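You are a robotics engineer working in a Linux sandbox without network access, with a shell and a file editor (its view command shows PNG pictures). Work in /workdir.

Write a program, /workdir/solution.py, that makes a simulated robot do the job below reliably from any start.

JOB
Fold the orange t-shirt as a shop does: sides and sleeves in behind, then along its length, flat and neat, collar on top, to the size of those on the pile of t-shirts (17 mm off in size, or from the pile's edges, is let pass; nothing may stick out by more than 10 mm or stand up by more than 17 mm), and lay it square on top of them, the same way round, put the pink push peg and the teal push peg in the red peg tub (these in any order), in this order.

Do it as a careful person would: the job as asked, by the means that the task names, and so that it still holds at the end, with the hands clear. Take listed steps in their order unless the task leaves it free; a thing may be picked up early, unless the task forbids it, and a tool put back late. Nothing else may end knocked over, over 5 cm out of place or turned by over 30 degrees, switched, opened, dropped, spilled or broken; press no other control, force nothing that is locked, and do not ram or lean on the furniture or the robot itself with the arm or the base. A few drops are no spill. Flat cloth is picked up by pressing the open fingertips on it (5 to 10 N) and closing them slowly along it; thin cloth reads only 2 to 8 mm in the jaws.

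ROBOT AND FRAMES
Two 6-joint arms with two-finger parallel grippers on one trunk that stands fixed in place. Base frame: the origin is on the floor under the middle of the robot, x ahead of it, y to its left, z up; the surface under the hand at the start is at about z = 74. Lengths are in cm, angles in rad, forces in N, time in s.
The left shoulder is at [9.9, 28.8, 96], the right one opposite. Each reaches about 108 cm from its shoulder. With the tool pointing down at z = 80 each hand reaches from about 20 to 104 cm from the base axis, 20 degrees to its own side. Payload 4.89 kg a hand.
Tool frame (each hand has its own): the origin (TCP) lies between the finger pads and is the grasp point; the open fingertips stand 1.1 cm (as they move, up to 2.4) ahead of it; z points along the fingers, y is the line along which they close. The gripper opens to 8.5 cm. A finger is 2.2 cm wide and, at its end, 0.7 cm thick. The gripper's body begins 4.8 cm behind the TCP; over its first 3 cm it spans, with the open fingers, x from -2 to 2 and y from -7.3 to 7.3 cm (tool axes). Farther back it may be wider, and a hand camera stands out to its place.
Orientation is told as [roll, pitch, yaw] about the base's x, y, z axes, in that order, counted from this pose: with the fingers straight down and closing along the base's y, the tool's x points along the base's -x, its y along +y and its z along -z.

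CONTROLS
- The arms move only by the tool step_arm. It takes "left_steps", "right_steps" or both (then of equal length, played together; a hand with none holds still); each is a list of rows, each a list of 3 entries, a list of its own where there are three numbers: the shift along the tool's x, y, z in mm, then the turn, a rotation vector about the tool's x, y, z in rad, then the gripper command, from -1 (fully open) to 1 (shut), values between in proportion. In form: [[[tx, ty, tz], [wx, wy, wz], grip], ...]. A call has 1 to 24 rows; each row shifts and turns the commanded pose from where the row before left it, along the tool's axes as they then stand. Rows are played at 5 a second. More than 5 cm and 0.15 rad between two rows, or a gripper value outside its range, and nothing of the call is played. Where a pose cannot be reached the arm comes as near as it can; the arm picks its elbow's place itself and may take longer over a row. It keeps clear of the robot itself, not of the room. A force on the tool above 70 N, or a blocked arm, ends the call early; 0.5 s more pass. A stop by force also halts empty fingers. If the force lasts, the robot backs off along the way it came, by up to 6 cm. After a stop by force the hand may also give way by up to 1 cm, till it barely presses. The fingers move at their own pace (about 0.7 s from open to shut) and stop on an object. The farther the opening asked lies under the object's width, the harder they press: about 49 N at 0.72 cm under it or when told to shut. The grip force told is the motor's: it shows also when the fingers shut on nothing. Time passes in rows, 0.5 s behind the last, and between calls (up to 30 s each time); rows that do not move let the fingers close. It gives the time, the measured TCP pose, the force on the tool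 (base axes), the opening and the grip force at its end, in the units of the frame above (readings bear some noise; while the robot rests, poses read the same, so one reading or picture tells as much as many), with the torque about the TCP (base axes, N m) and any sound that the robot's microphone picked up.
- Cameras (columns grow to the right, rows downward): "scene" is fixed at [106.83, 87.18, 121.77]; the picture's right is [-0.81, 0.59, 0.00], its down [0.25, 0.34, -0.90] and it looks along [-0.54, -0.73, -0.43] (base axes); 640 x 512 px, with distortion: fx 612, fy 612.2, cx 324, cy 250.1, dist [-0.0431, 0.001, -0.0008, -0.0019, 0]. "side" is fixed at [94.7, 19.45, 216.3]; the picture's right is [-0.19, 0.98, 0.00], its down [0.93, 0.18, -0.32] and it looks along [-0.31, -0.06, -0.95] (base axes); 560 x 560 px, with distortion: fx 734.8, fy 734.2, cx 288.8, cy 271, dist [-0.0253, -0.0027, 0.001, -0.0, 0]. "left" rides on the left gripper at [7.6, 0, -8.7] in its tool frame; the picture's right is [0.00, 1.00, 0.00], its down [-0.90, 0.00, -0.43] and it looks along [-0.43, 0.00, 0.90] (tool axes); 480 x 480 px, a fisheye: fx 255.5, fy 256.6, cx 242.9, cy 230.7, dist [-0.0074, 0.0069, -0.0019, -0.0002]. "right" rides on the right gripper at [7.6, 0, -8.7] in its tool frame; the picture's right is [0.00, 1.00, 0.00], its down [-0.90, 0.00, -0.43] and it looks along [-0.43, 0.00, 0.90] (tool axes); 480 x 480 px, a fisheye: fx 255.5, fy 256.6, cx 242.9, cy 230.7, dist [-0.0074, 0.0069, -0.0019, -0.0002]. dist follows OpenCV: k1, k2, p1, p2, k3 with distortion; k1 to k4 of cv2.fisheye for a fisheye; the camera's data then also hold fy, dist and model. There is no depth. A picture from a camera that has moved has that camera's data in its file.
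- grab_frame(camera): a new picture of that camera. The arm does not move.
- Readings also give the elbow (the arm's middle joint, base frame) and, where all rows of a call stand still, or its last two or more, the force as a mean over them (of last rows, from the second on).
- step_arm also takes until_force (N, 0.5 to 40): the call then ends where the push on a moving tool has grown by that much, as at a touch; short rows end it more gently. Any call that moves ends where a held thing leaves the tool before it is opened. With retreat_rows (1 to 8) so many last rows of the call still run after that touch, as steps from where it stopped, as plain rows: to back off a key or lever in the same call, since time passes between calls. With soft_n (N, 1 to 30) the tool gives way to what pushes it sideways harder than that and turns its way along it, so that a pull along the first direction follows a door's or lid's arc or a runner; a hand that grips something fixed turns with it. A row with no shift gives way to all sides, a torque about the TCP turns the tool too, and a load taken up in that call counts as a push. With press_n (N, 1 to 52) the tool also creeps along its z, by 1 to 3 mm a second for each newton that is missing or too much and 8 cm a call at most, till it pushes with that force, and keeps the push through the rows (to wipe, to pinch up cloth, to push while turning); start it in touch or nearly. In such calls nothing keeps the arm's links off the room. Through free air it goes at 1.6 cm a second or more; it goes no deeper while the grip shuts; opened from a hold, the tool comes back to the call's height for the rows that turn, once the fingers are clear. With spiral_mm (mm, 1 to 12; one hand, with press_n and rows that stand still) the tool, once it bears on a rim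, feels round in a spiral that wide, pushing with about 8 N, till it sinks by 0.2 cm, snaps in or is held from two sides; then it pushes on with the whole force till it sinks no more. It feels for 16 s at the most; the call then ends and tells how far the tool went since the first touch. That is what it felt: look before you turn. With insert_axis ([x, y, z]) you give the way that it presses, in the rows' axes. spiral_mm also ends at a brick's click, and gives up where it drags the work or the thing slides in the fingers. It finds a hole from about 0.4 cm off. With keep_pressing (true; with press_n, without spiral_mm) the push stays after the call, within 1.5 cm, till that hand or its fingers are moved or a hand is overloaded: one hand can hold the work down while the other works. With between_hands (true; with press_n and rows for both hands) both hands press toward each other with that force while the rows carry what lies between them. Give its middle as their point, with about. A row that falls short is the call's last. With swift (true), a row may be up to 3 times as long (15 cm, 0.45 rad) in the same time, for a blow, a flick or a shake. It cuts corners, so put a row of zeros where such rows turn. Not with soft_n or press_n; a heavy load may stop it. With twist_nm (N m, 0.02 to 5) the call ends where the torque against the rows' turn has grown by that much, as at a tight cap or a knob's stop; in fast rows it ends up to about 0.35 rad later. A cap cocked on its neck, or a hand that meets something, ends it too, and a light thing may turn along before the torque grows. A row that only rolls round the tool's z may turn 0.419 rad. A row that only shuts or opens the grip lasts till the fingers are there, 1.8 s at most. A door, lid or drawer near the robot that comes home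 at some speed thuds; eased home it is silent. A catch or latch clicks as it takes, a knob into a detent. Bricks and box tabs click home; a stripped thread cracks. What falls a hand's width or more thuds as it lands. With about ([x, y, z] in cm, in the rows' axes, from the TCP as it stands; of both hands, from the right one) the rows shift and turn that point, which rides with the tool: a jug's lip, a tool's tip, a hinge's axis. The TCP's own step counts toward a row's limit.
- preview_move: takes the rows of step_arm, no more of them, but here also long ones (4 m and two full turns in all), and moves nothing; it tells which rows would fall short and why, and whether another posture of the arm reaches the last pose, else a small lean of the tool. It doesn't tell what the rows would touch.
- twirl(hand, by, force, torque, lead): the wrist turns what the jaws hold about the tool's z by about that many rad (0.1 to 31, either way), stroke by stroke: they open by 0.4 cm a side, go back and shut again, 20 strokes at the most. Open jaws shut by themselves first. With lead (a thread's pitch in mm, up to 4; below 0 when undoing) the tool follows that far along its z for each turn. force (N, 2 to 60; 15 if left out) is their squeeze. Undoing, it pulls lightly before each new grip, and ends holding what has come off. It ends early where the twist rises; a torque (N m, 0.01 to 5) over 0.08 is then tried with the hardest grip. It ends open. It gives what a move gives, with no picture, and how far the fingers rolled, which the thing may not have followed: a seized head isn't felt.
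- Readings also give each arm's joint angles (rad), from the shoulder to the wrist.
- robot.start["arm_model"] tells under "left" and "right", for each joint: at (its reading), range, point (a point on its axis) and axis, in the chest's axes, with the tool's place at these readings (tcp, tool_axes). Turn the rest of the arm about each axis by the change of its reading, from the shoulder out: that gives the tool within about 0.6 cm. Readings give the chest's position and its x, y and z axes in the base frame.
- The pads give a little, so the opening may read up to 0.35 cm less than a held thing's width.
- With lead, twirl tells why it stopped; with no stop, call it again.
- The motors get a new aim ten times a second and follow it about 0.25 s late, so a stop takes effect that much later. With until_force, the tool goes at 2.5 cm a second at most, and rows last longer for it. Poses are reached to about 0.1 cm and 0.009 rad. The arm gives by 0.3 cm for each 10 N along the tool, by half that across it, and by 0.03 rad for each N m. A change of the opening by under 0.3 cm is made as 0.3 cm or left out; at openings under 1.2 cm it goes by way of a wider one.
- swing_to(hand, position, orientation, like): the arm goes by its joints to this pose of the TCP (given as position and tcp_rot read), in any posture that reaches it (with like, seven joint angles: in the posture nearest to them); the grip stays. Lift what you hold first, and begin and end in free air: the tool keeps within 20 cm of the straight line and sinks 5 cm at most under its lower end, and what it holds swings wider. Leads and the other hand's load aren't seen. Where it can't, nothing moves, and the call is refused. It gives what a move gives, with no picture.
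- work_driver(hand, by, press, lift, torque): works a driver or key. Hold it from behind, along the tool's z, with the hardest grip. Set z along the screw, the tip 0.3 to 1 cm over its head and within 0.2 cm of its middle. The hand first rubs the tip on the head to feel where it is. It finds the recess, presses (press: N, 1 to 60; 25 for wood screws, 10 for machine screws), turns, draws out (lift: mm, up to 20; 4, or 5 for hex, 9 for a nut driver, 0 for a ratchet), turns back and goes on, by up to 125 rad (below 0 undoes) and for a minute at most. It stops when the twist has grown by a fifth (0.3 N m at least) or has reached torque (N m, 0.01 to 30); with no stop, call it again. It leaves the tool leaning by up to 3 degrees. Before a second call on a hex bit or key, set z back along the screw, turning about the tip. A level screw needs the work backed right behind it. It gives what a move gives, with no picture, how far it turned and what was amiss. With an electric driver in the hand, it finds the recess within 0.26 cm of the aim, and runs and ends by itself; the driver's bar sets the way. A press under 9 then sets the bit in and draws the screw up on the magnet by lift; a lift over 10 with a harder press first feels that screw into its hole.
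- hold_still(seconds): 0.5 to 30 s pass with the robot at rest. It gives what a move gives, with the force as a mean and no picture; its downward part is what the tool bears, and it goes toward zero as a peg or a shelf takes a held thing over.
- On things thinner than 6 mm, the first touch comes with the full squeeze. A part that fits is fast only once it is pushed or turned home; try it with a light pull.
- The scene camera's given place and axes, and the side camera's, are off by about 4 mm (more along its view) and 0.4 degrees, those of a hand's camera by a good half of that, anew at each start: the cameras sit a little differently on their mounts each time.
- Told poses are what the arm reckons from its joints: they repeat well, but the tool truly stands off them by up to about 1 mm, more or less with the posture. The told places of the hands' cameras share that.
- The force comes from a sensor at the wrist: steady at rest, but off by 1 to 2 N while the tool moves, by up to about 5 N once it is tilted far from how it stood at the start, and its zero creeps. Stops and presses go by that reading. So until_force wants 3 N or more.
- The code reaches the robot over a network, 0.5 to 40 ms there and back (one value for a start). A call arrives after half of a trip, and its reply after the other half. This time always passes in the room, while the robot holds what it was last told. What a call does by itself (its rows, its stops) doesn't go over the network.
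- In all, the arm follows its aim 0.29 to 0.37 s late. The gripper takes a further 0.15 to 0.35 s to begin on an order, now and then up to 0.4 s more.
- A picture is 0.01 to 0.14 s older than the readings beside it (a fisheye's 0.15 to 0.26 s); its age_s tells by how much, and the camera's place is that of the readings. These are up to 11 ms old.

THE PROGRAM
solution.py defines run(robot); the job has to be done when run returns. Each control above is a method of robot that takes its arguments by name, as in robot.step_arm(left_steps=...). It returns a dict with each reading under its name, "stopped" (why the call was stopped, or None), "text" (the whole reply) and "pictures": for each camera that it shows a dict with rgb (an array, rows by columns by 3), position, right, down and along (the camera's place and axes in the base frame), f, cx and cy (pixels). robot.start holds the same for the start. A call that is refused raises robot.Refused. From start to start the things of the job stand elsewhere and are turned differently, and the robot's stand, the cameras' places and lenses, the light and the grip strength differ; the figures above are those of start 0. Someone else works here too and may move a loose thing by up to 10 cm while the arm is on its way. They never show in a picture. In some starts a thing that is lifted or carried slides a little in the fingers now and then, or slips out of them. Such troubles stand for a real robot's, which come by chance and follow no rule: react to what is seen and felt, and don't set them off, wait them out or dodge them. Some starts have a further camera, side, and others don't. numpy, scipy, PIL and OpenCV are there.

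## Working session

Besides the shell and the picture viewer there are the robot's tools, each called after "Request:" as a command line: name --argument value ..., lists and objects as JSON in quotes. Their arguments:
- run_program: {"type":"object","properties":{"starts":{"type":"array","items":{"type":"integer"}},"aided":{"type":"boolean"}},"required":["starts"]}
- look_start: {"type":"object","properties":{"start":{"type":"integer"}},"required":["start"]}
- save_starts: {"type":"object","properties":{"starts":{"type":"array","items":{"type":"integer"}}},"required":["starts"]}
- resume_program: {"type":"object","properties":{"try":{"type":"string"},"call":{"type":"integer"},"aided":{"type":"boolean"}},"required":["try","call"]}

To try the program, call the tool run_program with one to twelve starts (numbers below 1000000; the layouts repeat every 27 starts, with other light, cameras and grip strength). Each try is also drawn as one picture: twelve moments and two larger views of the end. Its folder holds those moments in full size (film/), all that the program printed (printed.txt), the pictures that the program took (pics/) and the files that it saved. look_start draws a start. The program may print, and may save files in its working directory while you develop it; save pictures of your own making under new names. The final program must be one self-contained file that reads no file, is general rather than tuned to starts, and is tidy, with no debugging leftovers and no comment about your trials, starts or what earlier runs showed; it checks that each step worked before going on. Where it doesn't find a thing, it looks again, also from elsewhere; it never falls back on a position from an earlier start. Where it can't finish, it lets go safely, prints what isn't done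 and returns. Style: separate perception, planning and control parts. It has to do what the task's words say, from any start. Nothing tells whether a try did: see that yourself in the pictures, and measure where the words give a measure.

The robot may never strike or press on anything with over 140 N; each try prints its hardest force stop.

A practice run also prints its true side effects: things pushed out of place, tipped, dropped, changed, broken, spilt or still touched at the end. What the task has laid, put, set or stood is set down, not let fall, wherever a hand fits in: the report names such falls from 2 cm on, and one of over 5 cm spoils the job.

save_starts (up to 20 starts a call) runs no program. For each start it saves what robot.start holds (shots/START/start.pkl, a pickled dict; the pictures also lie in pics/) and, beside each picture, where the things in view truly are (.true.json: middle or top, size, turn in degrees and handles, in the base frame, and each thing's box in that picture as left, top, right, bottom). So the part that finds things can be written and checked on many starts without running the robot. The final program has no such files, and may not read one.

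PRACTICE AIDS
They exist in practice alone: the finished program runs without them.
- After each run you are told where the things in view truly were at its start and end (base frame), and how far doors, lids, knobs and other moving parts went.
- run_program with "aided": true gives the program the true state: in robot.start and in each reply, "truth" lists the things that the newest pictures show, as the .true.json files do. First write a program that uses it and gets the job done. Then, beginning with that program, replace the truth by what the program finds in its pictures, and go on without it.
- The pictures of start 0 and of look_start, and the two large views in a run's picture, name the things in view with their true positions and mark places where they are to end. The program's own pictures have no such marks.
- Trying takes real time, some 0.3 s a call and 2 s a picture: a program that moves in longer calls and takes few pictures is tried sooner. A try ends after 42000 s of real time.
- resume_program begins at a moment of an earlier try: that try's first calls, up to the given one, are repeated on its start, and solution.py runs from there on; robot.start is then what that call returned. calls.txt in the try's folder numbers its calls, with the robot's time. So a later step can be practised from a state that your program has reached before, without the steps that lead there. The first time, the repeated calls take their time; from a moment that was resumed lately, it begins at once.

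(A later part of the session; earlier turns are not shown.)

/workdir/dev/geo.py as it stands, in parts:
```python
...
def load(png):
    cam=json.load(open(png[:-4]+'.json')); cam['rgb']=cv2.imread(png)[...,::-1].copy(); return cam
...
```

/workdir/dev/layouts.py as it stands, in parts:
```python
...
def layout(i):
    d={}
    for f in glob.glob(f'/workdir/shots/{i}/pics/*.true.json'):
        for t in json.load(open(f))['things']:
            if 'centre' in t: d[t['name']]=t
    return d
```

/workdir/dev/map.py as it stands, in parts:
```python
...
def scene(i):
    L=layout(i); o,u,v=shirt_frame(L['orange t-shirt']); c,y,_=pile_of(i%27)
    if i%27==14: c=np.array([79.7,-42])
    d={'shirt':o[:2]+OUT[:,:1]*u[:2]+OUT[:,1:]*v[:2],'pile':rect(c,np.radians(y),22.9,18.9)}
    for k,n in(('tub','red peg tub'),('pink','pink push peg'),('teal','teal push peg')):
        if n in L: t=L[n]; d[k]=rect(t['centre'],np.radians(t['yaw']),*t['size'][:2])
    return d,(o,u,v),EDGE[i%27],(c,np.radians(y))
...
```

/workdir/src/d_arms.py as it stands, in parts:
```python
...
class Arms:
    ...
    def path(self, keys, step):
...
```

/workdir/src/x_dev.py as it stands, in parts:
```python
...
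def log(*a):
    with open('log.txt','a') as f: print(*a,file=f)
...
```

```bash
cd /workdir; cut -c1-300 runs/014_start5/log.txt | head -50
```

```text
 t=3.1  | l [60.03, 24.92, 97.37] [0.0, 0.003, -1.574] F[0.0, 0.7, -0.6] w4.97 g0 | r [60.03, -25.0, 97.4] [0.003, -0.004, 1.571] F[0.0, 0.0, -0.3] w4.97 g0
left 40.8 0 0 45 knuckle [16.3  6.8 86.1] tw -0.83 | every row is in reach
left 40.8 0 0 55 knuckle [14.1  6.4 81.5] tw -0.87 | left hand would fall short: row 7, 8 (row 7: the arm would meet the robot's body; short by 2.0 cm and 0.0 rad; no clear posture reaches the last pose from here; it does with the tool turned by [0.0, 0.262, 0.0] rad about the base axes)
left 40.8 0 0 65 knuckle [12.7  5.6 76.3] tw -0.97 | left hand would fall short: row 5, 6, 7, 8 (row 5: the arm would meet the robot's body; short by 2.5 cm and 0.0 rad; no clear posture reaches the last pose from here; it does with the tool turned by [0.0, 0.524, 0.0] rad about the base axes)
left 40.8 0 0 75 knuckle [12.2  4.1 70.6] tw -1.15 | left hand would fall short: row 4, 5, 6, 7, 8 (row 4: the arm would meet the robot's body; short by 4.0 cm and 0.14 rad; no clear posture reaches the last pose from here; it does with the tool turned by [0.087, 0.367, 0.349] rad about the base axe
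left 40.8 0 0.3 45 knuckle [17.1 11.  84.7] tw -1.20 | left hand would fall short: row 8 (row 8: the arm would meet the robot's body; short by 1.4 cm and 0.0 rad; no clear posture reaches the last pose from here; it does with the tool turned by [0.07, 0.244, 0.0] rad about the base axes)
left 40.8 0 0.3 55 knuckle [15.3 11.2 80. ] tw -1.23 | left hand would fall short: row 6, 7, 8 (row 6: the arm would meet the robot's body; short by 1.2 cm and 0.0 rad; no clear posture reaches the last pose from here; it does with the tool turned by [0.07, 0.244, 0.0] rad about the base axes)
left 40.8 0 0.3 65 knuckle [14.2 10.9 75. ] tw -1.30 | left hand would fall short: row 4, 5, 6, 7, 8 (row 4: the arm would meet the robot's body; short by 1.1 cm and 0.035 rad; no clear posture reaches the last pose from here; it does with the tool turned by [0.157, 0.506, 0.0] rad about the base ax
left 40.8 0 0.3 75 knuckle [13.8 10.  69.9] tw -1.39 | left hand would fall short: row 4, 5, 6, 7, 8 (row 4: the arm would meet the robot's body; short by 4.6 cm and 0.157 rad; no clear posture reaches the last pose from here; it does with the tool turned by [-0.157, -0.506, 0.0] rad about the base 
left 40.8 0 0.7 45 knuckle [20.1 16.1 84.3] tw -1.64 | left hand would fall short: row 8 (row 8: the arm would meet the robot's body; short by 0.5 cm and 0.0 rad; no clear posture reaches the last pose from here; it does with the tool turned by [0.175, 0.192, 0.0] rad about the base axes)
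left 40.8 0 0.7 55 knuckle [18.9 17.2 79.6] tw -1.63 | left hand would fall short: row 6, 7, 8 (row 6: the arm would meet the robot's body; short by 0.9 cm and 0.0 rad; no clear posture reaches the last pose from here; it does with the tool turned by [0.175, 0.192, 0.0] rad about the base axes)
left 40.8 0 0.7 65 knuckle [18.3 17.9 74.7] tw -1.62 | left hand would fall short: row 4, 5, 6, 7, 8 (row 4: the arm would meet the robot's body; short by 0.6 cm and 0.017 rad; no clear posture reaches the last pose from here; it does with the tool turned by [-0.175, -0.087, -0.175] rad about the ba
left 40.8 0 0.7 75 knuckle [18.5 18.  69.7] tw -1.60 | left hand would fall short: row 4, 5, 6, 7, 8 (row 4: the arm would meet the robot's body; short by 3.7 cm and 0.157 rad; no clear posture reaches the last pose from here; it does with the tool turned by [-0.157, -0.105, -0.175] rad about the ba
left 40.8 8 0 45 knuckle [15.7 13.7 85.5] tw -0.96 | left hand would fall short: row 8 (row 8: the arm would meet the robot's body; short by 0.3 cm and 0.0 rad; no clear posture reaches the last pose from here; it does with the tool turned by [0.0, 0.262, 0.0] rad about the base axes)
left 40.8 8 0 55 knuckle [13.7 13.4 80.9] tw -1.00 | left hand would fall short: row 6, 7, 8 (row 6: the arm would meet the robot's body; short by 0.3 cm and 0.0 rad; no clear posture reaches the last pose from here; it does with the tool turned by [0.0, 0.262, 0.0] rad about the base axes)
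left 40.8 8 0 65 knuckle [12.4 12.6 75.7] tw -1.09 | left hand would fall short: row 4, 5, 6, 7, 8 (row 4: the arm would meet the robot's body; short by 0.5 cm and 0.017 rad; no clear posture reaches the last pose from here; it does with the tool turned by [0.0, 0.524, 0.0] rad about the base axes)
left 40.8 8 0 75 knuckle [12.2 11.3 70.3] tw -1.24 | left hand would fall short: row 4, 5, 6, 7, 8 (row 4: the arm would meet the robot's body; short by 3.8 cm and 0.157 rad; no clear posture reaches the last pose from here)
left 40.8 8 0.3 45 knuckle [16.5 17.8 84.4] tw -1.33 | left hand would fall short: row 8 (row 8: the arm would meet the robot's body; short by 1.7 cm and 0.0 rad; no clear posture reaches the last pose from here; it does with the tool turned by [0.07, 0.244, 0.0] rad about the base axes)
left 40.8 8 0.3 55 knuckle [14.8 18.1 79.8] tw -1.36 | left hand would fall short: row 6, 7, 8 (row 6: the arm would meet the robot's body; short by 1.6 cm and 0.0 rad; no clear posture reaches the last pose from here; it does with the tool turned by [0.07, 0.244, 0.0] rad about the base axes)
left 40.8 8 0.3 65 knuckle [13.8 18.  74.8] tw -1.40 | left hand would fall short: row 4, 5, 6, 7, 8 (row 4: the arm would meet the robot's body; short by 1.1 cm and 0.035 rad; no clear posture reaches the last pose from here; it does with the tool turned by [-0.105, 0.035, -0.244] rad about the bas
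left 40.8 8 0.3 75 knuckle [13.6 17.5 69.8] tw -1.46 | left hand would fall short: row 4, 5, 6, 7, 8 (row 4: the arm would meet the robot's body; short by 4.1 cm and 0.175 rad; no clear posture reaches the last pose from here; it does with the tool turned by [0.0, 0.192, -0.175] rad about the base a
left 40.8 8 0.7 45 knuckle [19.1 22.7 84.4] tw -1.81 | left hand would fall short: row 8 (row 8: the arm would meet the robot's body; short by 0.9 cm and 0.0 rad; no clear posture reaches the last pose from here; it does with the tool turned by [0.175, 0.192, 0.0] rad about the base axes)
left 40.8 8 0.7 55 knuckle [17.9 23.9 79.8] tw -1.80 | left hand would fall short: row 6, 7, 8 (row 6: the arm would meet the robot's body; short by 1.2 cm and 0.0 rad; no clear posture reaches the last pose from here; it does with the tool turned by [0.175, 0.192, 0.0] rad about the base axes)
left 40.8 8 0.7 65 knuckle [17.5 24.8 74.8] tw -1.76 | left hand would fall short: row 4, 5, 6, 7, 8 (row 4: the arm would meet the robot's body; short by 0.7 cm and 0.035 rad; another posture of the arm reaches the last pose)
left 40.8 8 0.7 75 knuckle [17.9 25.2 69.8] tw -1.70 | left hand would fall short: row 4, 5, 6, 7, 8 (row 4: the arm would meet the robot's body; short by 4.2 cm and 0.209 rad; no clear posture reaches the last pose from here; it does with the tool turned by [0.175, 0.192, 0.0] rad about the base ax
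left 40.8 18 0 45 knuckle [14.9 21.7 84.7] tw -1.19 | left hand would fall short: row 8 (row 8: the arm would meet the robot's body; short by 1.4 cm and 0.0 rad; no clear posture reaches the last pose from here; it does with the tool turned by [0.0, 0.262, 0.0] rad about the base axes)
left 40.8 18 0 55 knuckle [13.1 21.5 80.1] tw -1.22 | left hand would fall short: row 6, 7, 8 (row 6: the arm would meet the robot's body; short by 1.2 cm and 0.0 rad; no clear posture reaches the last pose from here; it does with the tool turned by [0.0, 0.262, 0.0] rad about the base axes)
left 40.8 18 0 65 knuckle [12.2 20.9 75.1] tw -1.27 | left hand would fall short: row 4, 5, 6, 7, 8 (row 4: the arm would meet the robot's body; short by 0.8 cm and 0.035 rad; no clear posture reaches the last pose from here; it does with the tool turned by [-0.087, 0.192, -0.175] rad about the base
left 40.8 18 0 75 knuckle [12.1 20.  69.9] tw -1.37 | left hand would fall short: row 4, 5, 6, 7, 8 (row 4: the arm would meet the robot's body; short by 3.5 cm and 0.175 rad; no clear posture reaches the last pose from here; it does with the tool turned by [-0.105, 0.367, -0.367] rad about the base
left 40.8 18 0.3 45 knuckle [15.5 25.5 84.2] tw -1.59 | left hand would fall short: row 4, 5, 6, 7, 8 (row 4: the arm would meet the robot's body; short by 1.2 cm and 0.035 rad; no clear posture reaches the last pose from here; it does with the tool turned by [0.07, 0.244, 0.0] rad about the base ax
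left 40.8 18 0.3 55 knuckle [13.9 25.9 79.6] tw -1.59 | left hand would fall short: row 4, 5, 6, 7, 8 (row 4: the arm would meet the robot's body; short by 3.7 cm and 0.14 rad; another posture of the arm reaches the last pose)
left 40.8 18 0.3 65 knuckle [13.2 26.2 74.7] tw -1.59 | left hand would fall short: row 4, 5, 6, 7, 8 (row 4: the arm would meet the robot's body; short by 5.5 cm and 0.244 rad; no clear posture reaches the last pose from here; it does with the tool turned by [0.07, 0.244, 0.0] rad about the base ax
left 40.8 18 0.3 75 knuckle [13.2 26.2 69.7] tw -1.58 | left hand would fall short: row 4, 5, 6, 7, 8 (row 4: the arm would meet the robot's body; short by 6.8 cm and 0.349 rad; no clear posture reaches the last pose from here; it does with the tool turned by [0.07, 0.244, 0.0] rad about the base ax
left 40.8 18 0.7 45 knuckle [17.8 29.5 85.5] tw -2.18 | left hand would fall short: row 4, 5, 6, 7, 8 (row 4: the arm would meet the robot's body; short by 3.5 cm and 0.14 rad; no clear posture reaches the last pose from here; it does with the tool turned by [0.175, 0.192, 0.0] rad about the base ax
left 40.8 18 0.7 55 knuckle [16.3 30.5 81.2] tw -2.21 | left hand would fall short: row 4, 5, 6, 7, 8 (row 4: the arm would meet the robot's body; short by 5.7 cm and 0.244 rad; another posture of the arm reaches the last pose)
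left 40.8 18 0.7 65 knuckle [15.4 31.2 76.4] tw -2.21 | left hand would fall short: row 3, 4, 5, 6, 7, 8 (row 3: the arm would meet the robot's body; short by 0.8 cm and 0.035 rad; another posture of the arm reaches the last pose)
left 40.8 18 0.7 75 knuckle [15.5 31.9 71.2] tw -2.14 | left hand would fall short: row 3, 4, 5, 6, 7, 8 (row 3: the arm would meet the robot's body; short by 2.2 cm and 0.122 rad; no clear posture reaches the last pose from here; it does with the tool turned by [0.175, 0.192, 0.0] rad about the bas
left 45.8 0 0 45 knuckle [20.9  6.1 85.7] tw -0.92 | every row is in reach
left 45.8 0 0 55 knuckle [18.8  5.7 81. ] tw -0.97 | left hand would fall short: row 7, 8 (row 7: the arm would meet the robot's body; short by 2.0 cm and 0.0 rad; no clear posture reaches the last pose from here; it does with the tool turned by [0.0, 0.262, 0.0] rad about the base axes)
left 45.8 0 0 65 knuckle [17.5  4.8 75.8] tw -1.06 | left hand would fall short: row 5, 6, 7, 8 (row 5: the arm would meet the robot's body; short by 2.6 cm and 0.0 rad; no clear posture reaches the last pose from here; it does with the tool turned by [0.0, 0.524, 0.0] rad about the base axes)
left 45.8 0 0 75 knuckle [17.2  3.4 70.3] tw -1.22 | left hand would fall short: row 4, 5, 6, 7, 8 (row 4: the arm would meet the robot's body; short by 3.4 cm and 0.122 rad; no clear posture reaches the last pose from here; it does with the tool turned by [0.0, 0.524, 0.0] rad about the base axes)
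left 45.8 0 0.3 45 knuckle [21.8 10.4 84.6] tw -1.27 | every row is in reach
left 45.8 0 0.3 55 knuckle [20.  10.6 79.9] tw -1.30 | left hand would fall short: row 7, 8 (row 7: the arm would meet the robot's body; short by 2.5 cm and 0.0 rad; no clear posture reaches the last pose from here; it does with the tool turned by [0.07, 0.244, 0.0] rad about the base axes)
left 45.8 0 0.3 65 knuckle [19.  10.4 74.9] tw -1.35 | left hand would fall short: row 4, 5, 6, 7, 8 (row 4: the arm would meet the robot's body; short by 0.4 cm and 0.017 rad; no clear posture reaches the last pose from here; it does with the tool turned by [-0.105, 0.035, -0.244] rad about the bas
left 45.8 0 0.3 75 knuckle [18.7  9.7 69.8] tw -1.43 | left hand would fall short: row 4, 5, 6, 7, 8 (row 4: the arm would meet the robot's body; short by 3.3 cm and 0.122 rad; no clear posture reaches the last pose from here; it does with the tool turned by [-0.07, 0.017, -0.244] rad about the base
left 45.8 0 0.7 45 knuckle [24.7 15.7 84.3] tw -1.70 | every row is in reach
left 45.8 0 0.7 55 knuckle [23.6 16.9 79.6] tw -1.68 | every row is in reach
left 45.8 0 0.7 65 knuckle [23.1 17.6 74.7] tw -1.66 | every row is in reach
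left 45.8 0 0.7 75 knuckle [23.3 17.8 69.7] tw -1.63 | left hand would fall short: row 7, 8 (row 7: joint 4 at its end (1 is at the shoulder); short by 2.6 cm and 0.017 rad; another posture of the arm reaches the last pose)
left 45.8 8 0 45 knuckle [20.4 13.  85.2] tw -1.05 | every row is in reach
```

```bash
cd /workdir; python3 - <<'E'
import re
for l in open('runs/014_start5/log.txt').read().split('\n')[49:]:
    if '|' not in l: continue
    a,t=l.split('|',1)
    m=re.search(r'row ([\d, ]+) \(row \d+: ([^;]*); short by ([\d.]+)',t)
    print(a, 'OK' if 'every row' in t else (m.group(1),m.group(2)[:28],m.group(3),'OTHER' if 'another posture' in t else ''))
E
python3 - <<'E'
import pickle; s=pickle.load(open('/workdir/shots/5/start.pkl','rb'))
import pprint; pprint.pprint(s['arm_model']['left'],width=200); print(s['left_joint angles'])
E
```

```text
left 45.8 8 0 45 knuckle [20.4 13.  85.2] tw -1.05  OK
left 45.8 8 0 55 knuckle [18.4 12.6 80.5] tw -1.09  ('6, 7, 8', 'the arm would meet the robot', '0.3', '')
left 45.8 8 0 65 knuckle [17.3 11.9 75.4] tw -1.17  ('4, 5, 6, 7, 8', 'the arm would meet the robot', '0.4', '')
left 45.8 8 0 75 knuckle [17.1 10.7 70.1] tw -1.30  ('4, 5, 6, 7, 8', 'the arm would meet the robot', '3.0', '')
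left 45.8 8 0.3 45 knuckle [21.2 17.3 84.3] tw -1.40  OK
left 45.8 8 0.3 55 knuckle [19.5 17.6 79.7] tw -1.42  ('6, 7, 8', 'the arm would meet the robot', '0.5', '')
left 45.8 8 0.3 65 knuckle [18.6 17.5 74.7] tw -1.45  ('4, 5, 6, 7, 8', 'the arm would meet the robot', '0.4', '')
left 45.8 8 0.3 75 knuckle [18.5 17.1 69.8] tw -1.49  ('4, 5, 6, 7, 8', 'the arm would meet the robot', '2.9', '')
left 45.8 8 0.7 45 knuckle [23.9 22.3 84.5] tw -1.86  OK
left 45.8 8 0.7 55 knuckle [22.7 23.6 79.8] tw -1.83  OK
left 45.8 8 0.7 65 knuckle [22.3 24.6 74.9] tw -1.79  ('8', 'joint 4 at its end (1 is at ', '1.7', 'OTHER')
left 45.8 8 0.7 75 knuckle [22.8 25.1 69.8] tw -1.71  ('4, 5, 6, 7, 8', 'joint 4 at its end (1 is at ', '1.6', 'OTHER')
left 45.8 18 0 45 knuckle [19.8 21.1 84.6] tw -1.26  ('8', 'the arm would meet the robot', '0.4', '')
left 45.8 18 0 55 knuckle [18.  20.8 79.9] tw -1.29  ('6, 7, 8', 'the arm would meet the robot', '1.1', '')
left 45.8 18 0 65 knuckle [17.1 20.3 74.9] tw -1.34  ('4, 5, 6, 7, 8', 'the arm would meet the robot', '0.6', '')
left 45.8 18 0 75 knuckle [17.  19.6 69.8] tw -1.41  ('4, 5, 6, 7, 8', 'the arm would meet the robot', '2.7', '')
left 45.8 18 0.3 45 knuckle [20.4 25.1 84.2] tw -1.63  OK
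left 45.8 18 0.3 55 knuckle [18.9 25.6 79.6] tw -1.62  ('6, 7, 8', 'the arm would meet the robot', '1.7', '')
left 45.8 18 0.3 65 knuckle [18.1 25.9 74.7] tw -1.62  ('4, 5, 6, 7, 8', 'the arm would meet the robot', '1.4', 'OTHER')
left 45.8 18 0.3 75 knuckle [18.2 26.1 69.7] tw -1.60  ('4, 5, 6, 7, 8', 'joint 4 at its end (1 is at ', '3.0', '')
left 45.8 18 0.7 45 knuckle [22.8 29.6 85.4] tw -2.16  ('8', 'the arm would meet the robot', '2.3', '')
left 45.8 18 0.7 55 knuckle [21.4 30.9 80.9] tw -2.16  ('4, 5, 6, 7, 8', 'the arm would meet the robot', '0.8', '')
left 45.8 18 0.7 65 knuckle [20.8 32.  75.9] tw -2.11  ('4, 5, 6, 7, 8', 'the arm would meet the robot', '2.4', 'OTHER')
left 45.8 18 0.7 75 knuckle [21.3 33.1 70.5] tw -1.98  ('4, 5, 6, 7, 8', 'the arm would meet the robot', '4.3', 'OTHER')
left 50.8 0 0 45 knuckle [25.6  5.5 85.4] tw -0.99  OK
left 50.8 0 0 55 knuckle [23.6  5.  80.7] tw -1.04  OK
left 50.8 0 0 65 knuckle [22.4  4.2 75.5] tw -1.14  OK
left 50.8 0 0 75 knuckle [22.1  2.9 70.1] tw -1.28  OK
left 50.8 0 0.3 45 knuckle [26.5  9.9 84.5] tw -1.32  OK
left 50.8 0 0.3 55 knuckle [24.8 10.2 79.8] tw -1.35  OK
left 50.8 0 0.3 65 knuckle [23.8 10.  74.8] tw -1.40  OK
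left 50.8 0 0.3 75 knuckle [23.6  9.4 69.8] tw -1.46  OK
left 50.8 0 0.7 45 knuckle [29.5 15.3 84.3] tw -1.74  OK
left 50.8 0 0.7 55 knuckle [28.3 16.6 79.7] tw -1.72  OK
left 50.8 0 0.7 65 knuckle [27.9 17.3 74.7] tw -1.69  OK
left 50.8 0 0.7 75 knuckle [28.2 17.6 69.8] tw -1.65  OK
left 50.8 8 0 45 knuckle [25.1 12.4 85. ] tw -1.11  OK
left 50.8 8 0 55 knuckle [23.3 12.  80.3] tw -1.16  OK
left 50.8 8 0 65 knuckle [22.2 11.3 75.2] tw -1.24  OK
left 50.8 8 0 75 knuckle [22.1 10.2 70. ] tw -1.35  OK
left 50.8 8 0.3 45 knuckle [26.  16.8 84.3] tw -1.45  OK
left 50.8 8 0.3 55 knuckle [24.4 17.1 79.6] tw -1.46  OK
left 50.8 8 0.3 65 knuckle [23.5 17.2 74.7] tw -1.49  OK
left 50.8 8 0.3 75 knuckle [23.4 16.9 69.7] tw -1.52  ('8', 'joint 4 at its end (1 is at ', '2.6', 'OTHER')
left 50.8 8 0.7 45 knuckle [28.8 22.  84.6] tw -1.89  OK
left 50.8 8 0.7 55 knuckle [27.6 23.4 79.9] tw -1.86  OK
left 50.8 8 0.7 65 knuckle [27.2 24.4 74.9] tw -1.81  OK
left 50.8 8 0.7 75 knuckle [27.7 25.  69.8] tw -1.73  ('5, 6, 7, 8', 'joint 4 at its end (1 is at ', '1.2', 'OTHER')
left 50.8 18 0 45 knuckle [24.7 20.6 84.5] tw -1.31  OK
left 50.8 18 0 55 knuckle [22.9 20.3 79.8] tw -1.33  OK
left 50.8 18 0 65 knuckle [22.  19.9 74.8] tw -1.38  OK
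left 50.8 18 0 75 knuckle [22.  19.3 69.8] tw -1.45  ('5, 6, 7, 8', 'joint 4 at its end (1 is at ', '1.0', 'OTHER')
left 50.8 18 0.3 45 knuckle [25.4 24.8 84.3] tw -1.66  OK
left 50.8 18 0.3 55 knuckle [23.8 25.4 79.6] tw -1.65  OK
left 50.8 18 0.3 65 knuckle [23.1 25.8 74.7] tw -1.63  ('7, 8', 'joint 4 at its end (1 is at ', '2.6', 'OTHER')
left 50.8 18 0.3 75 knuckle [23.2 26.  69.7] tw -1.61  ('4, 5, 6, 7, 8', 'joint 4 at its end (1 is at ', '1.5', 'OTHER')
left 50.8 18 0.7 45 knuckle [27.9 29.7 85.4] tw -2.15  OK
left 50.8 18 0.7 55 knuckle [26.5 31.1 80.8] tw -2.13  OK
left 50.8 18 0.7 65 knuckle [26.  32.3 75.7] tw -2.06  OK
left 50.8 18 0.7 75 knuckle [26.6 33.5 70.3] tw -1.92  ('4, 5, 6, 7, 8', 'joint 4 at its end (1 is at ', '0.6', 'OTHER')
right 40.8 -8 0 45 knuckle [ 15.7 -13.7  85.5] tw 0.96  ('8', 'the arm would meet the robot', '0.5', '')
right 40.8 -8 0 55 knuckle [ 13.7 -13.4  80.9] tw 1.00  ('6, 7, 8', 'the arm would meet the robot', '0.6', '')
right 40.8 -8 0 65 knuckle [ 12.4 -12.6  75.7] tw 1.09  ('4, 5, 6, 7, 8', 'the arm would meet the robot', '0.6', '')
right 40.8 -8 0 75 knuckle [ 12.2 -11.3  70.3] tw 1.24  ('4, 5, 6, 7, 8', 'the arm would meet the robot', '3.9', '')
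right 40.8 -8 0.3 45 knuckle [ 16.5 -17.8  84.4] tw 1.33  ('8', 'the arm would meet the robot', '1.9', '')
right 40.8 -8 0.3 55 knuckle [ 14.8 -18.1  79.8] tw 1.36  ('6, 7, 8', 'the arm would meet the robot', '1.9', '')
right 40.8 -8 0.3 65 knuckle [ 13.8 -18.   74.8] tw 1.40  ('4, 5, 6, 7, 8', 'the arm would meet the robot', '1.3', '')
right 40.8 -8 0.3 75 knuckle [ 13.6 -17.5  69.8] tw 1.46  ('4, 5, 6, 7, 8', 'the arm would meet the robot', '4.2', '')
right 40.8 -8 0.7 45 knuckle [ 19.1 -22.7  84.4] tw 1.81  ('8', 'the arm would meet the robot', '1.1', '')
right 40.8 -8 0.7 55 knuckle [ 17.9 -23.9  79.8] tw 1.80  ('6, 7, 8', 'the arm would meet the robot', '1.4', '')
right 40.8 -8 0.7 65 knuckle [ 17.5 -24.8  74.8] tw 1.76  ('4, 5, 6, 7, 8', 'the arm would meet the robot', '0.7', 'OTHER')
right 40.8 -8 0.7 75 knuckle [ 17.9 -25.2  69.8] tw 1.70  ('4, 5, 6, 7, 8', 'the arm would meet the robot', '4.2', '')
right 45.8 -8 0 45 knuckle [ 20.4 -13.   85.2] tw 1.05  OK
right 45.8 -8 0 55 knuckle [ 18.4 -12.6  80.5] tw 1.09  ('6, 7, 8', 'the arm would meet the robot', '0.5', '')
right 45.8 -8 0 65 knuckle [ 17.3 -11.9  75.4] tw 1.17  ('4, 5, 6, 7, 8', 'the arm would meet the robot', '0.6', '')
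right 45.8 -8 0 75 knuckle [ 17.1 -10.7  70.1] tw 1.30  ('4, 5, 6, 7, 8', 'the arm would meet the robot', '3.2', '')
right 45.8 -8 0.3 45 knuckle [ 21.2 -17.3  84.3] tw 1.40  OK
right 45.8 -8 0.3 55 knuckle [ 19.5 -17.6  79.7] tw 1.42  ('6, 7, 8', 'the arm would meet the robot', '0.6', '')
right 45.8 -8 0.3 65 knuckle [ 18.6 -17.5  74.7] tw 1.45  ('4, 5, 6, 7, 8', 'the arm would meet the robot', '0.6', '')
right 45.8 -8 0.3 75 knuckle [ 18.5 -17.1  69.8] tw 1.49  ('4, 5, 6, 7, 8', 'the arm would meet the robot', '2.9', '')
right 45.8 -8 0.7 45 knuckle [ 23.9 -22.3  84.5] tw 1.86  OK
right 45.8 -8 0.7 55 knuckle [ 22.7 -23.6  79.8] tw 1.83  OK
right 45.8 -8 0.7 65 knuckle [ 22.3 -24.6  74.9] tw 1.79  ('8', 'joint 4 at its end (1 is at ', '1.7', 'OTHER')
right 45.8 -8 0.7 75 knuckle [ 22.8 -25.1  69.8] tw 1.71  ('4, 5, 6, 7, 8', 'joint 4 at its end (1 is at ', '1.6', 'OTHER')
right 50.8 -8 0 45 knuckle [ 25.1 -12.4  85. ] tw 1.11  OK
right 50.8 -8 0 55 knuckle [ 23.3 -12.   80.3] tw 1.16  OK
right 50.8 -8 0 65 knuckle [ 22.2 -11.3  75.2] tw 1.24  OK
right 50.8 -8 0 75 knuckle [ 22.1 -10.2  70. ] tw 1.35  OK
right 50.8 -8 0.3 45 knuckle [ 26.  -16.8  84.3] tw 1.45  OK
right 50.8 -8 0.3 55 knuckle [ 24.4 -17.1  79.6] tw 1.46  OK
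right 50.8 -8 0.3 65 knuckle [ 23.5 -17.2  74.7] tw 1.49  OK
right 50.8 -8 0.3 75 knuckle [ 23.4 -16.9  69.7] tw 1.52  ('7, 8', 'joint 4 at its end (1 is at ', '1.1', 'OTHER')
right 50.8 -8 0.7 45 knuckle [ 28.8 -22.   84.6] tw 1.89  OK
right 50.8 -8 0.7 55 knuckle [ 27.6 -23.4  79.9] tw 1.86  OK
right 50.8 -8 0.7 65 knuckle [ 27.2 -24.4  74.9] tw 1.81  OK
right 50.8 -8 0.7 75 knuckle [ 27.7 -25.   69.8] tw 1.73  ('5, 6, 7, 8', 'joint 4 at its end (1 is at ', '1.2', 'OTHER')
{'at': [-0.32847, -0.12462, 0.0, 2.01481, 1.89002, 1.57167, -0.32934],
 'axis': [[0.0, 0.0, -1.0], [-0.3226, 0.9465, 0.0], [0.0, 0.0, 0.0], [-0.3226, 0.9465, 0.0], [0.3226, -0.9465, 0.0], [0.9465, 0.3226, -0.0001], [0.0004, -0.0009, 1.0]],
 'point': [[6.0, 42.0, 0.0], [10.45, 28.94, 0.0], [10.45, 28.94, 0.0], [1.22, 39.63, 42.17], [36.45, 51.64, 29.86], [40.55, 39.62, 29.86], [50.01, 42.85, 19.86]],
 'range': [[-2.96706, 2.96706], [-1.65806, 1.95477], [0.0, 0.0], [0.03491, 2.86234], [-1.15192, 4.76475], [-2.96706, 2.96706], [-3.05433, 3.05433]],
 'slides': [False, False, False, False, False, False, False],
 'tcp': [50.0, 42.87, 5.66],
 'tool_axes': [[-1.0, 0.0008, 0.0004], [0.0008, 1.0, 0.0009], [-0.0004, 0.0009, -1.0]]}
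[-0.328, -0.124, 0.0, 2.014, 1.89, 1.573, -0.33]
```

```bash
cd /workdir; cat dev/reach1.py | head -30; cat dev/lib0.py | head -30; python3 dev/map.py; python3 - <<'E'
import sys; sys.path.insert(0,'/workdir/dev')
from map import *
for i in range(27):
    d,(o,u,v),e,(c,y)=scene(i); L=layout(i)
    g=lambda n:(np.round(L[n]['centre'][:2]).tolist(),L[n]['yaw']) if n in L else None
    print(i,'edge',e,'hem',np.round(o[:2]),'yaw %.0f'%np.degrees(np.arctan2(u[1],u[0])),'pile',np.round(c),'%.0f'%np.degrees(y),'teal',g('teal push peg'),'pink',g('pink push peg'),'tub',g('red peg tub'))
E
```

```text
import sys; sys.path.insert(0,'/workdir/dev')
from lib0 import *; from layouts import *; import geo
def pile_of(i):
    b=layout(i).get('folded blue t-shirt')
    if b: return np.array(b['centre'][:2]),b['yaw']+90,''
    s=pickle.load(open(f'/workdir/shots/{i}/start.pkl','rb')); best=None
    for c in s['pictures'].values():
        im=geo.topview(c,(75,-40),0,30,79.8,.2).astype(float); m=((im[...,2]>1.5*im[...,0])&(im[...,2]>1.15*im[...,1])&(im[...,2]>60)).astype('u1')
        k,l,st,_=cv2.connectedComponentsWithStats(m)
        if k<2: continue
        j=1+np.argmax(st[1:,4]); (cx,cy),(w,h),an=cv2.minAreaRect(np.argwhere(l==j)[:,::-1].astype('f4')); e=abs(w*h*.04-410)
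        if best is None or e<best[0]: best=(e,np.array([105-cy*.2,-10-cx*.2]),-((an+45)%90-45))
    return best[1],best[2],'~'
EDGE={0:45.8,1:55.8,2:40.8,3:50.8,4:50.8,5:40.8,6:40.8,7:40.8,8:50.8,9:50.8,10:50.8,11:45.8,12:45.8,13:45.8,14:45.8,15:45.8,16:50.8,17:55.8,18:45.8,19:45.8,20:45.8,21:40.8,22:50.8,23:45.8,24:50.8,25:40.8,26:40.8}
if __name__=='__main__':
  for i in range(27):
    c,yaw,f=pile_of(i); y=np.radians(yaw); u=np.array([np.cos(y),np.sin(y),0]); v=np.cross(UP,u); o=np.array([*c,80.2])-11.45*u
    res=[]
    for lean,r in((.3,.6),(.45,.7),(.45,.9)):
      for ph in range(0,60,2):
        p=np.radians(ph); d=-np.cos(p)*u-np.sin(p)*v; ax=np.cross(UP,d); hinge=o+21*u+9*v; worst=0
        for th in np.radians([90,70,45,20,0]):
            M=turn(ax,-th); q=hinge+M@(o+1.5*u+6.8*v-hinge)+UP*1.5*np.cos(th)-d*2*np.sin(th)
            R=M@turn(v,-(r+th))@turn(u,-lean)@down(y-np.pi/2)
            worst=max(worst,stretch('left',*tip(q,R,0)[:2]))
        if worst<80.5: break
      res.append(ph)
    L=layout(i); o,u,v=shirt_frame(L['orange t-shirt']); sy=np.arctan2(u[1],u[0]); out=[]
    for h,sg in SIDE.items():
        for back,sh,D in ((0,0,14),(max(0,o[0]-16.6*abs(u[1])-EDGE[i]-1.5),2.5,16.5)):
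import numpy as np, cv2, json, time
from scipy.spatial.transform import Rotation as Rot
def log(*a):
    with open('log.txt','a') as f: print(*a,file=f)
R0=np.diag([-1.,1,-1]); UP=np.array([0,0,1.])
def rpy(r): return Rot.from_euler('xyz',r).as_matrix()@R0
def down(yaw): return rpy([0,0,yaw])
def turn(axis,a): return Rot.from_rotvec(np.asarray(axis,float)/np.linalg.norm(axis)*a).as_matrix()
def gcmd(w): return float(np.clip(1-2*w/8.5,-1,1))
class Bot:
    def __init__(s,robot):
        s.r=robot; s.last=robot.start
        s.w={h:(8.5 if robot.start[h+'_grip_width']>8 else 0. if robot.start[h+'_grip_width']<1.3 else robot.start[h+'_grip_width']) for h in('left','right')}
    def pose(s,h): return np.array(s.last[h+'_position'],float), rpy(s.last[h+'_tcp_rot'])
    def say(s,tag):
        l=s.last
        log(tag,'t=%.1f'%l['clock'],l['stopped'] or '',*['| %s %s %s F%s w%.2f g%.0f'%(h[0],l[h+'_position'],l[h+'_tcp_rot'],l[h+'_force'],l[h+'_grip_width'],l[h+'_finger_force']) for h in('left','right')])
    def play(s,paths,tag='',**kw):
        n=len(next(iter(paths.values())))
        rows={}
        for h,path in paths.items():
            p,R=s.pose(h); out=[]
            for q,Q,w in path:
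                out.append([(R.T@(q-p)*10).tolist(),Rot.from_matrix(R.T@Q).as_rotvec().tolist(),gcmd(w)]); p,R=q,Q
            rows[h]=out; s.w[h]=path[-1][2]
        for i in range(0,n,24):
            s.last=s.r.step_arm(**{h+'_steps':r[i:i+24] for h,r in rows.items()},**kw)
            if s.last['stopped']: break
        s.say(tag); return s.last
    def go(s,goals,step=4.0,ang=0.14,tag='',**kw):
{'folded yellow t-shirt', 'pink push peg', 'folded blue t-shirt', 'red peg tub', 'teal push peg', 'orange t-shirt', 'folded green t-shirt'}
0 edge 45.8 hem [50.  2.] yaw 7 pile [ 73. -40.] 31 teal ([52.0, -25.0], -50.0) pink ([55.0, 39.0], 28.0) tub ([72.0, 47.0], -126.0)
1 edge 55.8 hem [60. -7.] yaw 9 pile [ 83. -41.] -8 teal ([63.0, -50.0], 142.0) pink ([60.0, 28.0], -85.0) tub ([75.0, 28.0], -103.0)
2 edge 40.8 hem [ 46. -16.] yaw 4 pile [ 73. -50.] -24 teal ([51.0, -43.0], 15.0) pink ([53.0, 24.0], -131.0) tub ([73.0, 32.0], -103.0)
3 edge 50.8 hem [56.  2.] yaw 7 pile [ 79. -32.] -19 teal ([58.0, -23.0], 60.0) pink ([62.0, 38.0], -58.0) tub ([78.0, 46.0], -97.0)
4 edge 50.8 hem [ 62. -13.] yaw 10 pile [ 83. -46.] -15 teal ([61.0, -40.0], 18.0) pink ([70.0, 17.0], 79.0) tub ([76.0, 36.0], -118.0)
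5 edge 40.8 hem [46.  2.] yaw 7 pile [ 66. -40.] 30 teal ([65.0, -17.0], -157.0) pink ([56.0, 49.0], -80.0) tub ([78.0, 42.0], -104.0)
6 edge 40.8 hem [ 47. -17.] yaw 13 pile [ 66. -49.] 10 teal ([47.0, -52.0], -133.0) pink ([54.0, 38.0], 81.0) tub ([76.0, 30.0], -112.0)
7 edge 40.8 hem [50. -8.] yaw 10 pile [ 73. -47.] 20 teal ([48.0, -33.0], 98.0) pink ([50.0, 42.0], 116.0) tub ([56.0, 25.0], -108.0)
8 edge 50.8 hem [56.  2.] yaw 7 pile [ 87. -34.] 7 teal ([62.0, -28.0], -18.0) pink ([62.0, 38.0], 156.0) tub ([77.0, 45.0], -90.0)
9 edge 50.8 hem [58. -4.] yaw 9 pile [ 77. -47.] 8 teal ([67.0, -23.0], 24.0) pink ([63.0, 42.0], 11.0) tub ([78.0, 38.0], -97.0)
10 edge 50.8 hem [57.  5.] yaw -1 pile [ 73. -41.] -9 teal ([54.0, -29.0], -99.0) pink ([65.0, 48.0], -54.0) tub ([81.0, 46.0], -76.0)
11 edge 45.8 hem [ 54. -15.] yaw 10 pile [ 72. -52.] -5 teal ([52.0, -46.0], 50.0) pink ([53.0, 36.0], -13.0) tub ([61.0, 16.0], -61.0)
12 edge 45.8 hem [49. 10.] yaw 5 pile [ 84. -29.] 11 teal ([57.0, -21.0], 24.0) pink ([60.0, 60.0], -98.0) tub ([57.0, 39.0], -108.0)
13 edge 45.8 hem [51. -3.] yaw 7 pile [ 77. -43.] 31 teal ([58.0, -38.0], 85.0) pink ([65.0, 23.0], 18.0) tub ([74.0, 41.0], -101.0)
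14 edge 45.8 hem [52.  4.] yaw 7 pile [ 80. -42.] 7 teal ([64.0, -23.0], 164.0) pink ([64.0, 55.0], -40.0) tub None
15 edge 45.8 hem [51.  2.] yaw 7 pile [ 71. -39.] -11 teal ([54.0, -20.0], 40.0) pink ([62.0, 31.0], -121.0) tub ([80.0, 47.0], -94.0)
16 edge 50.8 hem [57. 10.] yaw 6 pile [ 79. -34.] -18 teal ([68.0, -17.0], -146.0) pink ([64.0, 56.0], -126.0) tub None
17 edge 55.8 hem [61.  7.] yaw 7 pile [ 74. -36.] -2 teal ([66.0, -19.0], 10.0) pink ([66.0, 52.0], -91.0) tub ([77.0, 46.0], -94.0)
18 edge 45.8 hem [51. -8.] yaw 7 pile [ 70. -48.] 8 teal ([68.0, -26.0], 161.0) pink ([59.0, 26.0], -120.0) tub ([77.0, 36.0], -127.0)
19 edge 45.8 hem [55. -3.] yaw 11 pile [ 79. -36.] 3 teal ([57.0, -42.0], 52.0) pink ([51.0, 44.0], -146.0) tub ([67.0, 40.0], -119.0)
20 edge 45.8 hem [57.  3.] yaw 4 pile [ 70. -34.] -1 teal ([48.0, -26.0], -82.0) pink ([56.0, 46.0], 155.0) tub ([79.0, 42.0], -111.0)
21 edge 40.8 hem [44. -1.] yaw 8 pile [ 70. -43.] -20 teal ([56.0, -23.0], -6.0) pink ([48.0, 27.0], 62.0) tub ([63.0, 36.0], -87.0)
22 edge 50.8 hem [57. -3.] yaw 2 pile [ 82. -40.] 16 teal ([59.0, -43.0], -57.0) pink ([58.0, 31.0], 125.0) tub ([79.0, 43.0], -61.0)
23 edge 45.8 hem [51. 10.] yaw 5 pile [ 75. -31.] -13 teal ([61.0, -17.0], -178.0) pink ([55.0, 45.0], 177.0) tub ([74.0, 49.0], -53.0)
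24 edge 50.8 hem [ 60. -10.] yaw 9 pile [ 91. -51.] 14 teal ([61.0, -52.0], -127.0) pink ([66.0, 21.0], -38.0) tub ([74.0, 36.0], -85.0)
25 edge 40.8 hem [48. -2.] yaw 9 pile [ 69. -42.] -3 teal ([48.0, -38.0], 18.0) pink ([65.0, 44.0], 128.0) tub ([60.0, 26.0], -89.0)
26 edge 40.8 hem [ 48. -15.] yaw 4 pile [ 68. -56.] 13 teal ([50.0, -45.0], 74.0) pink ([48.0, 28.0], -21.0) tub ([70.0, 29.0], -90.0)
```

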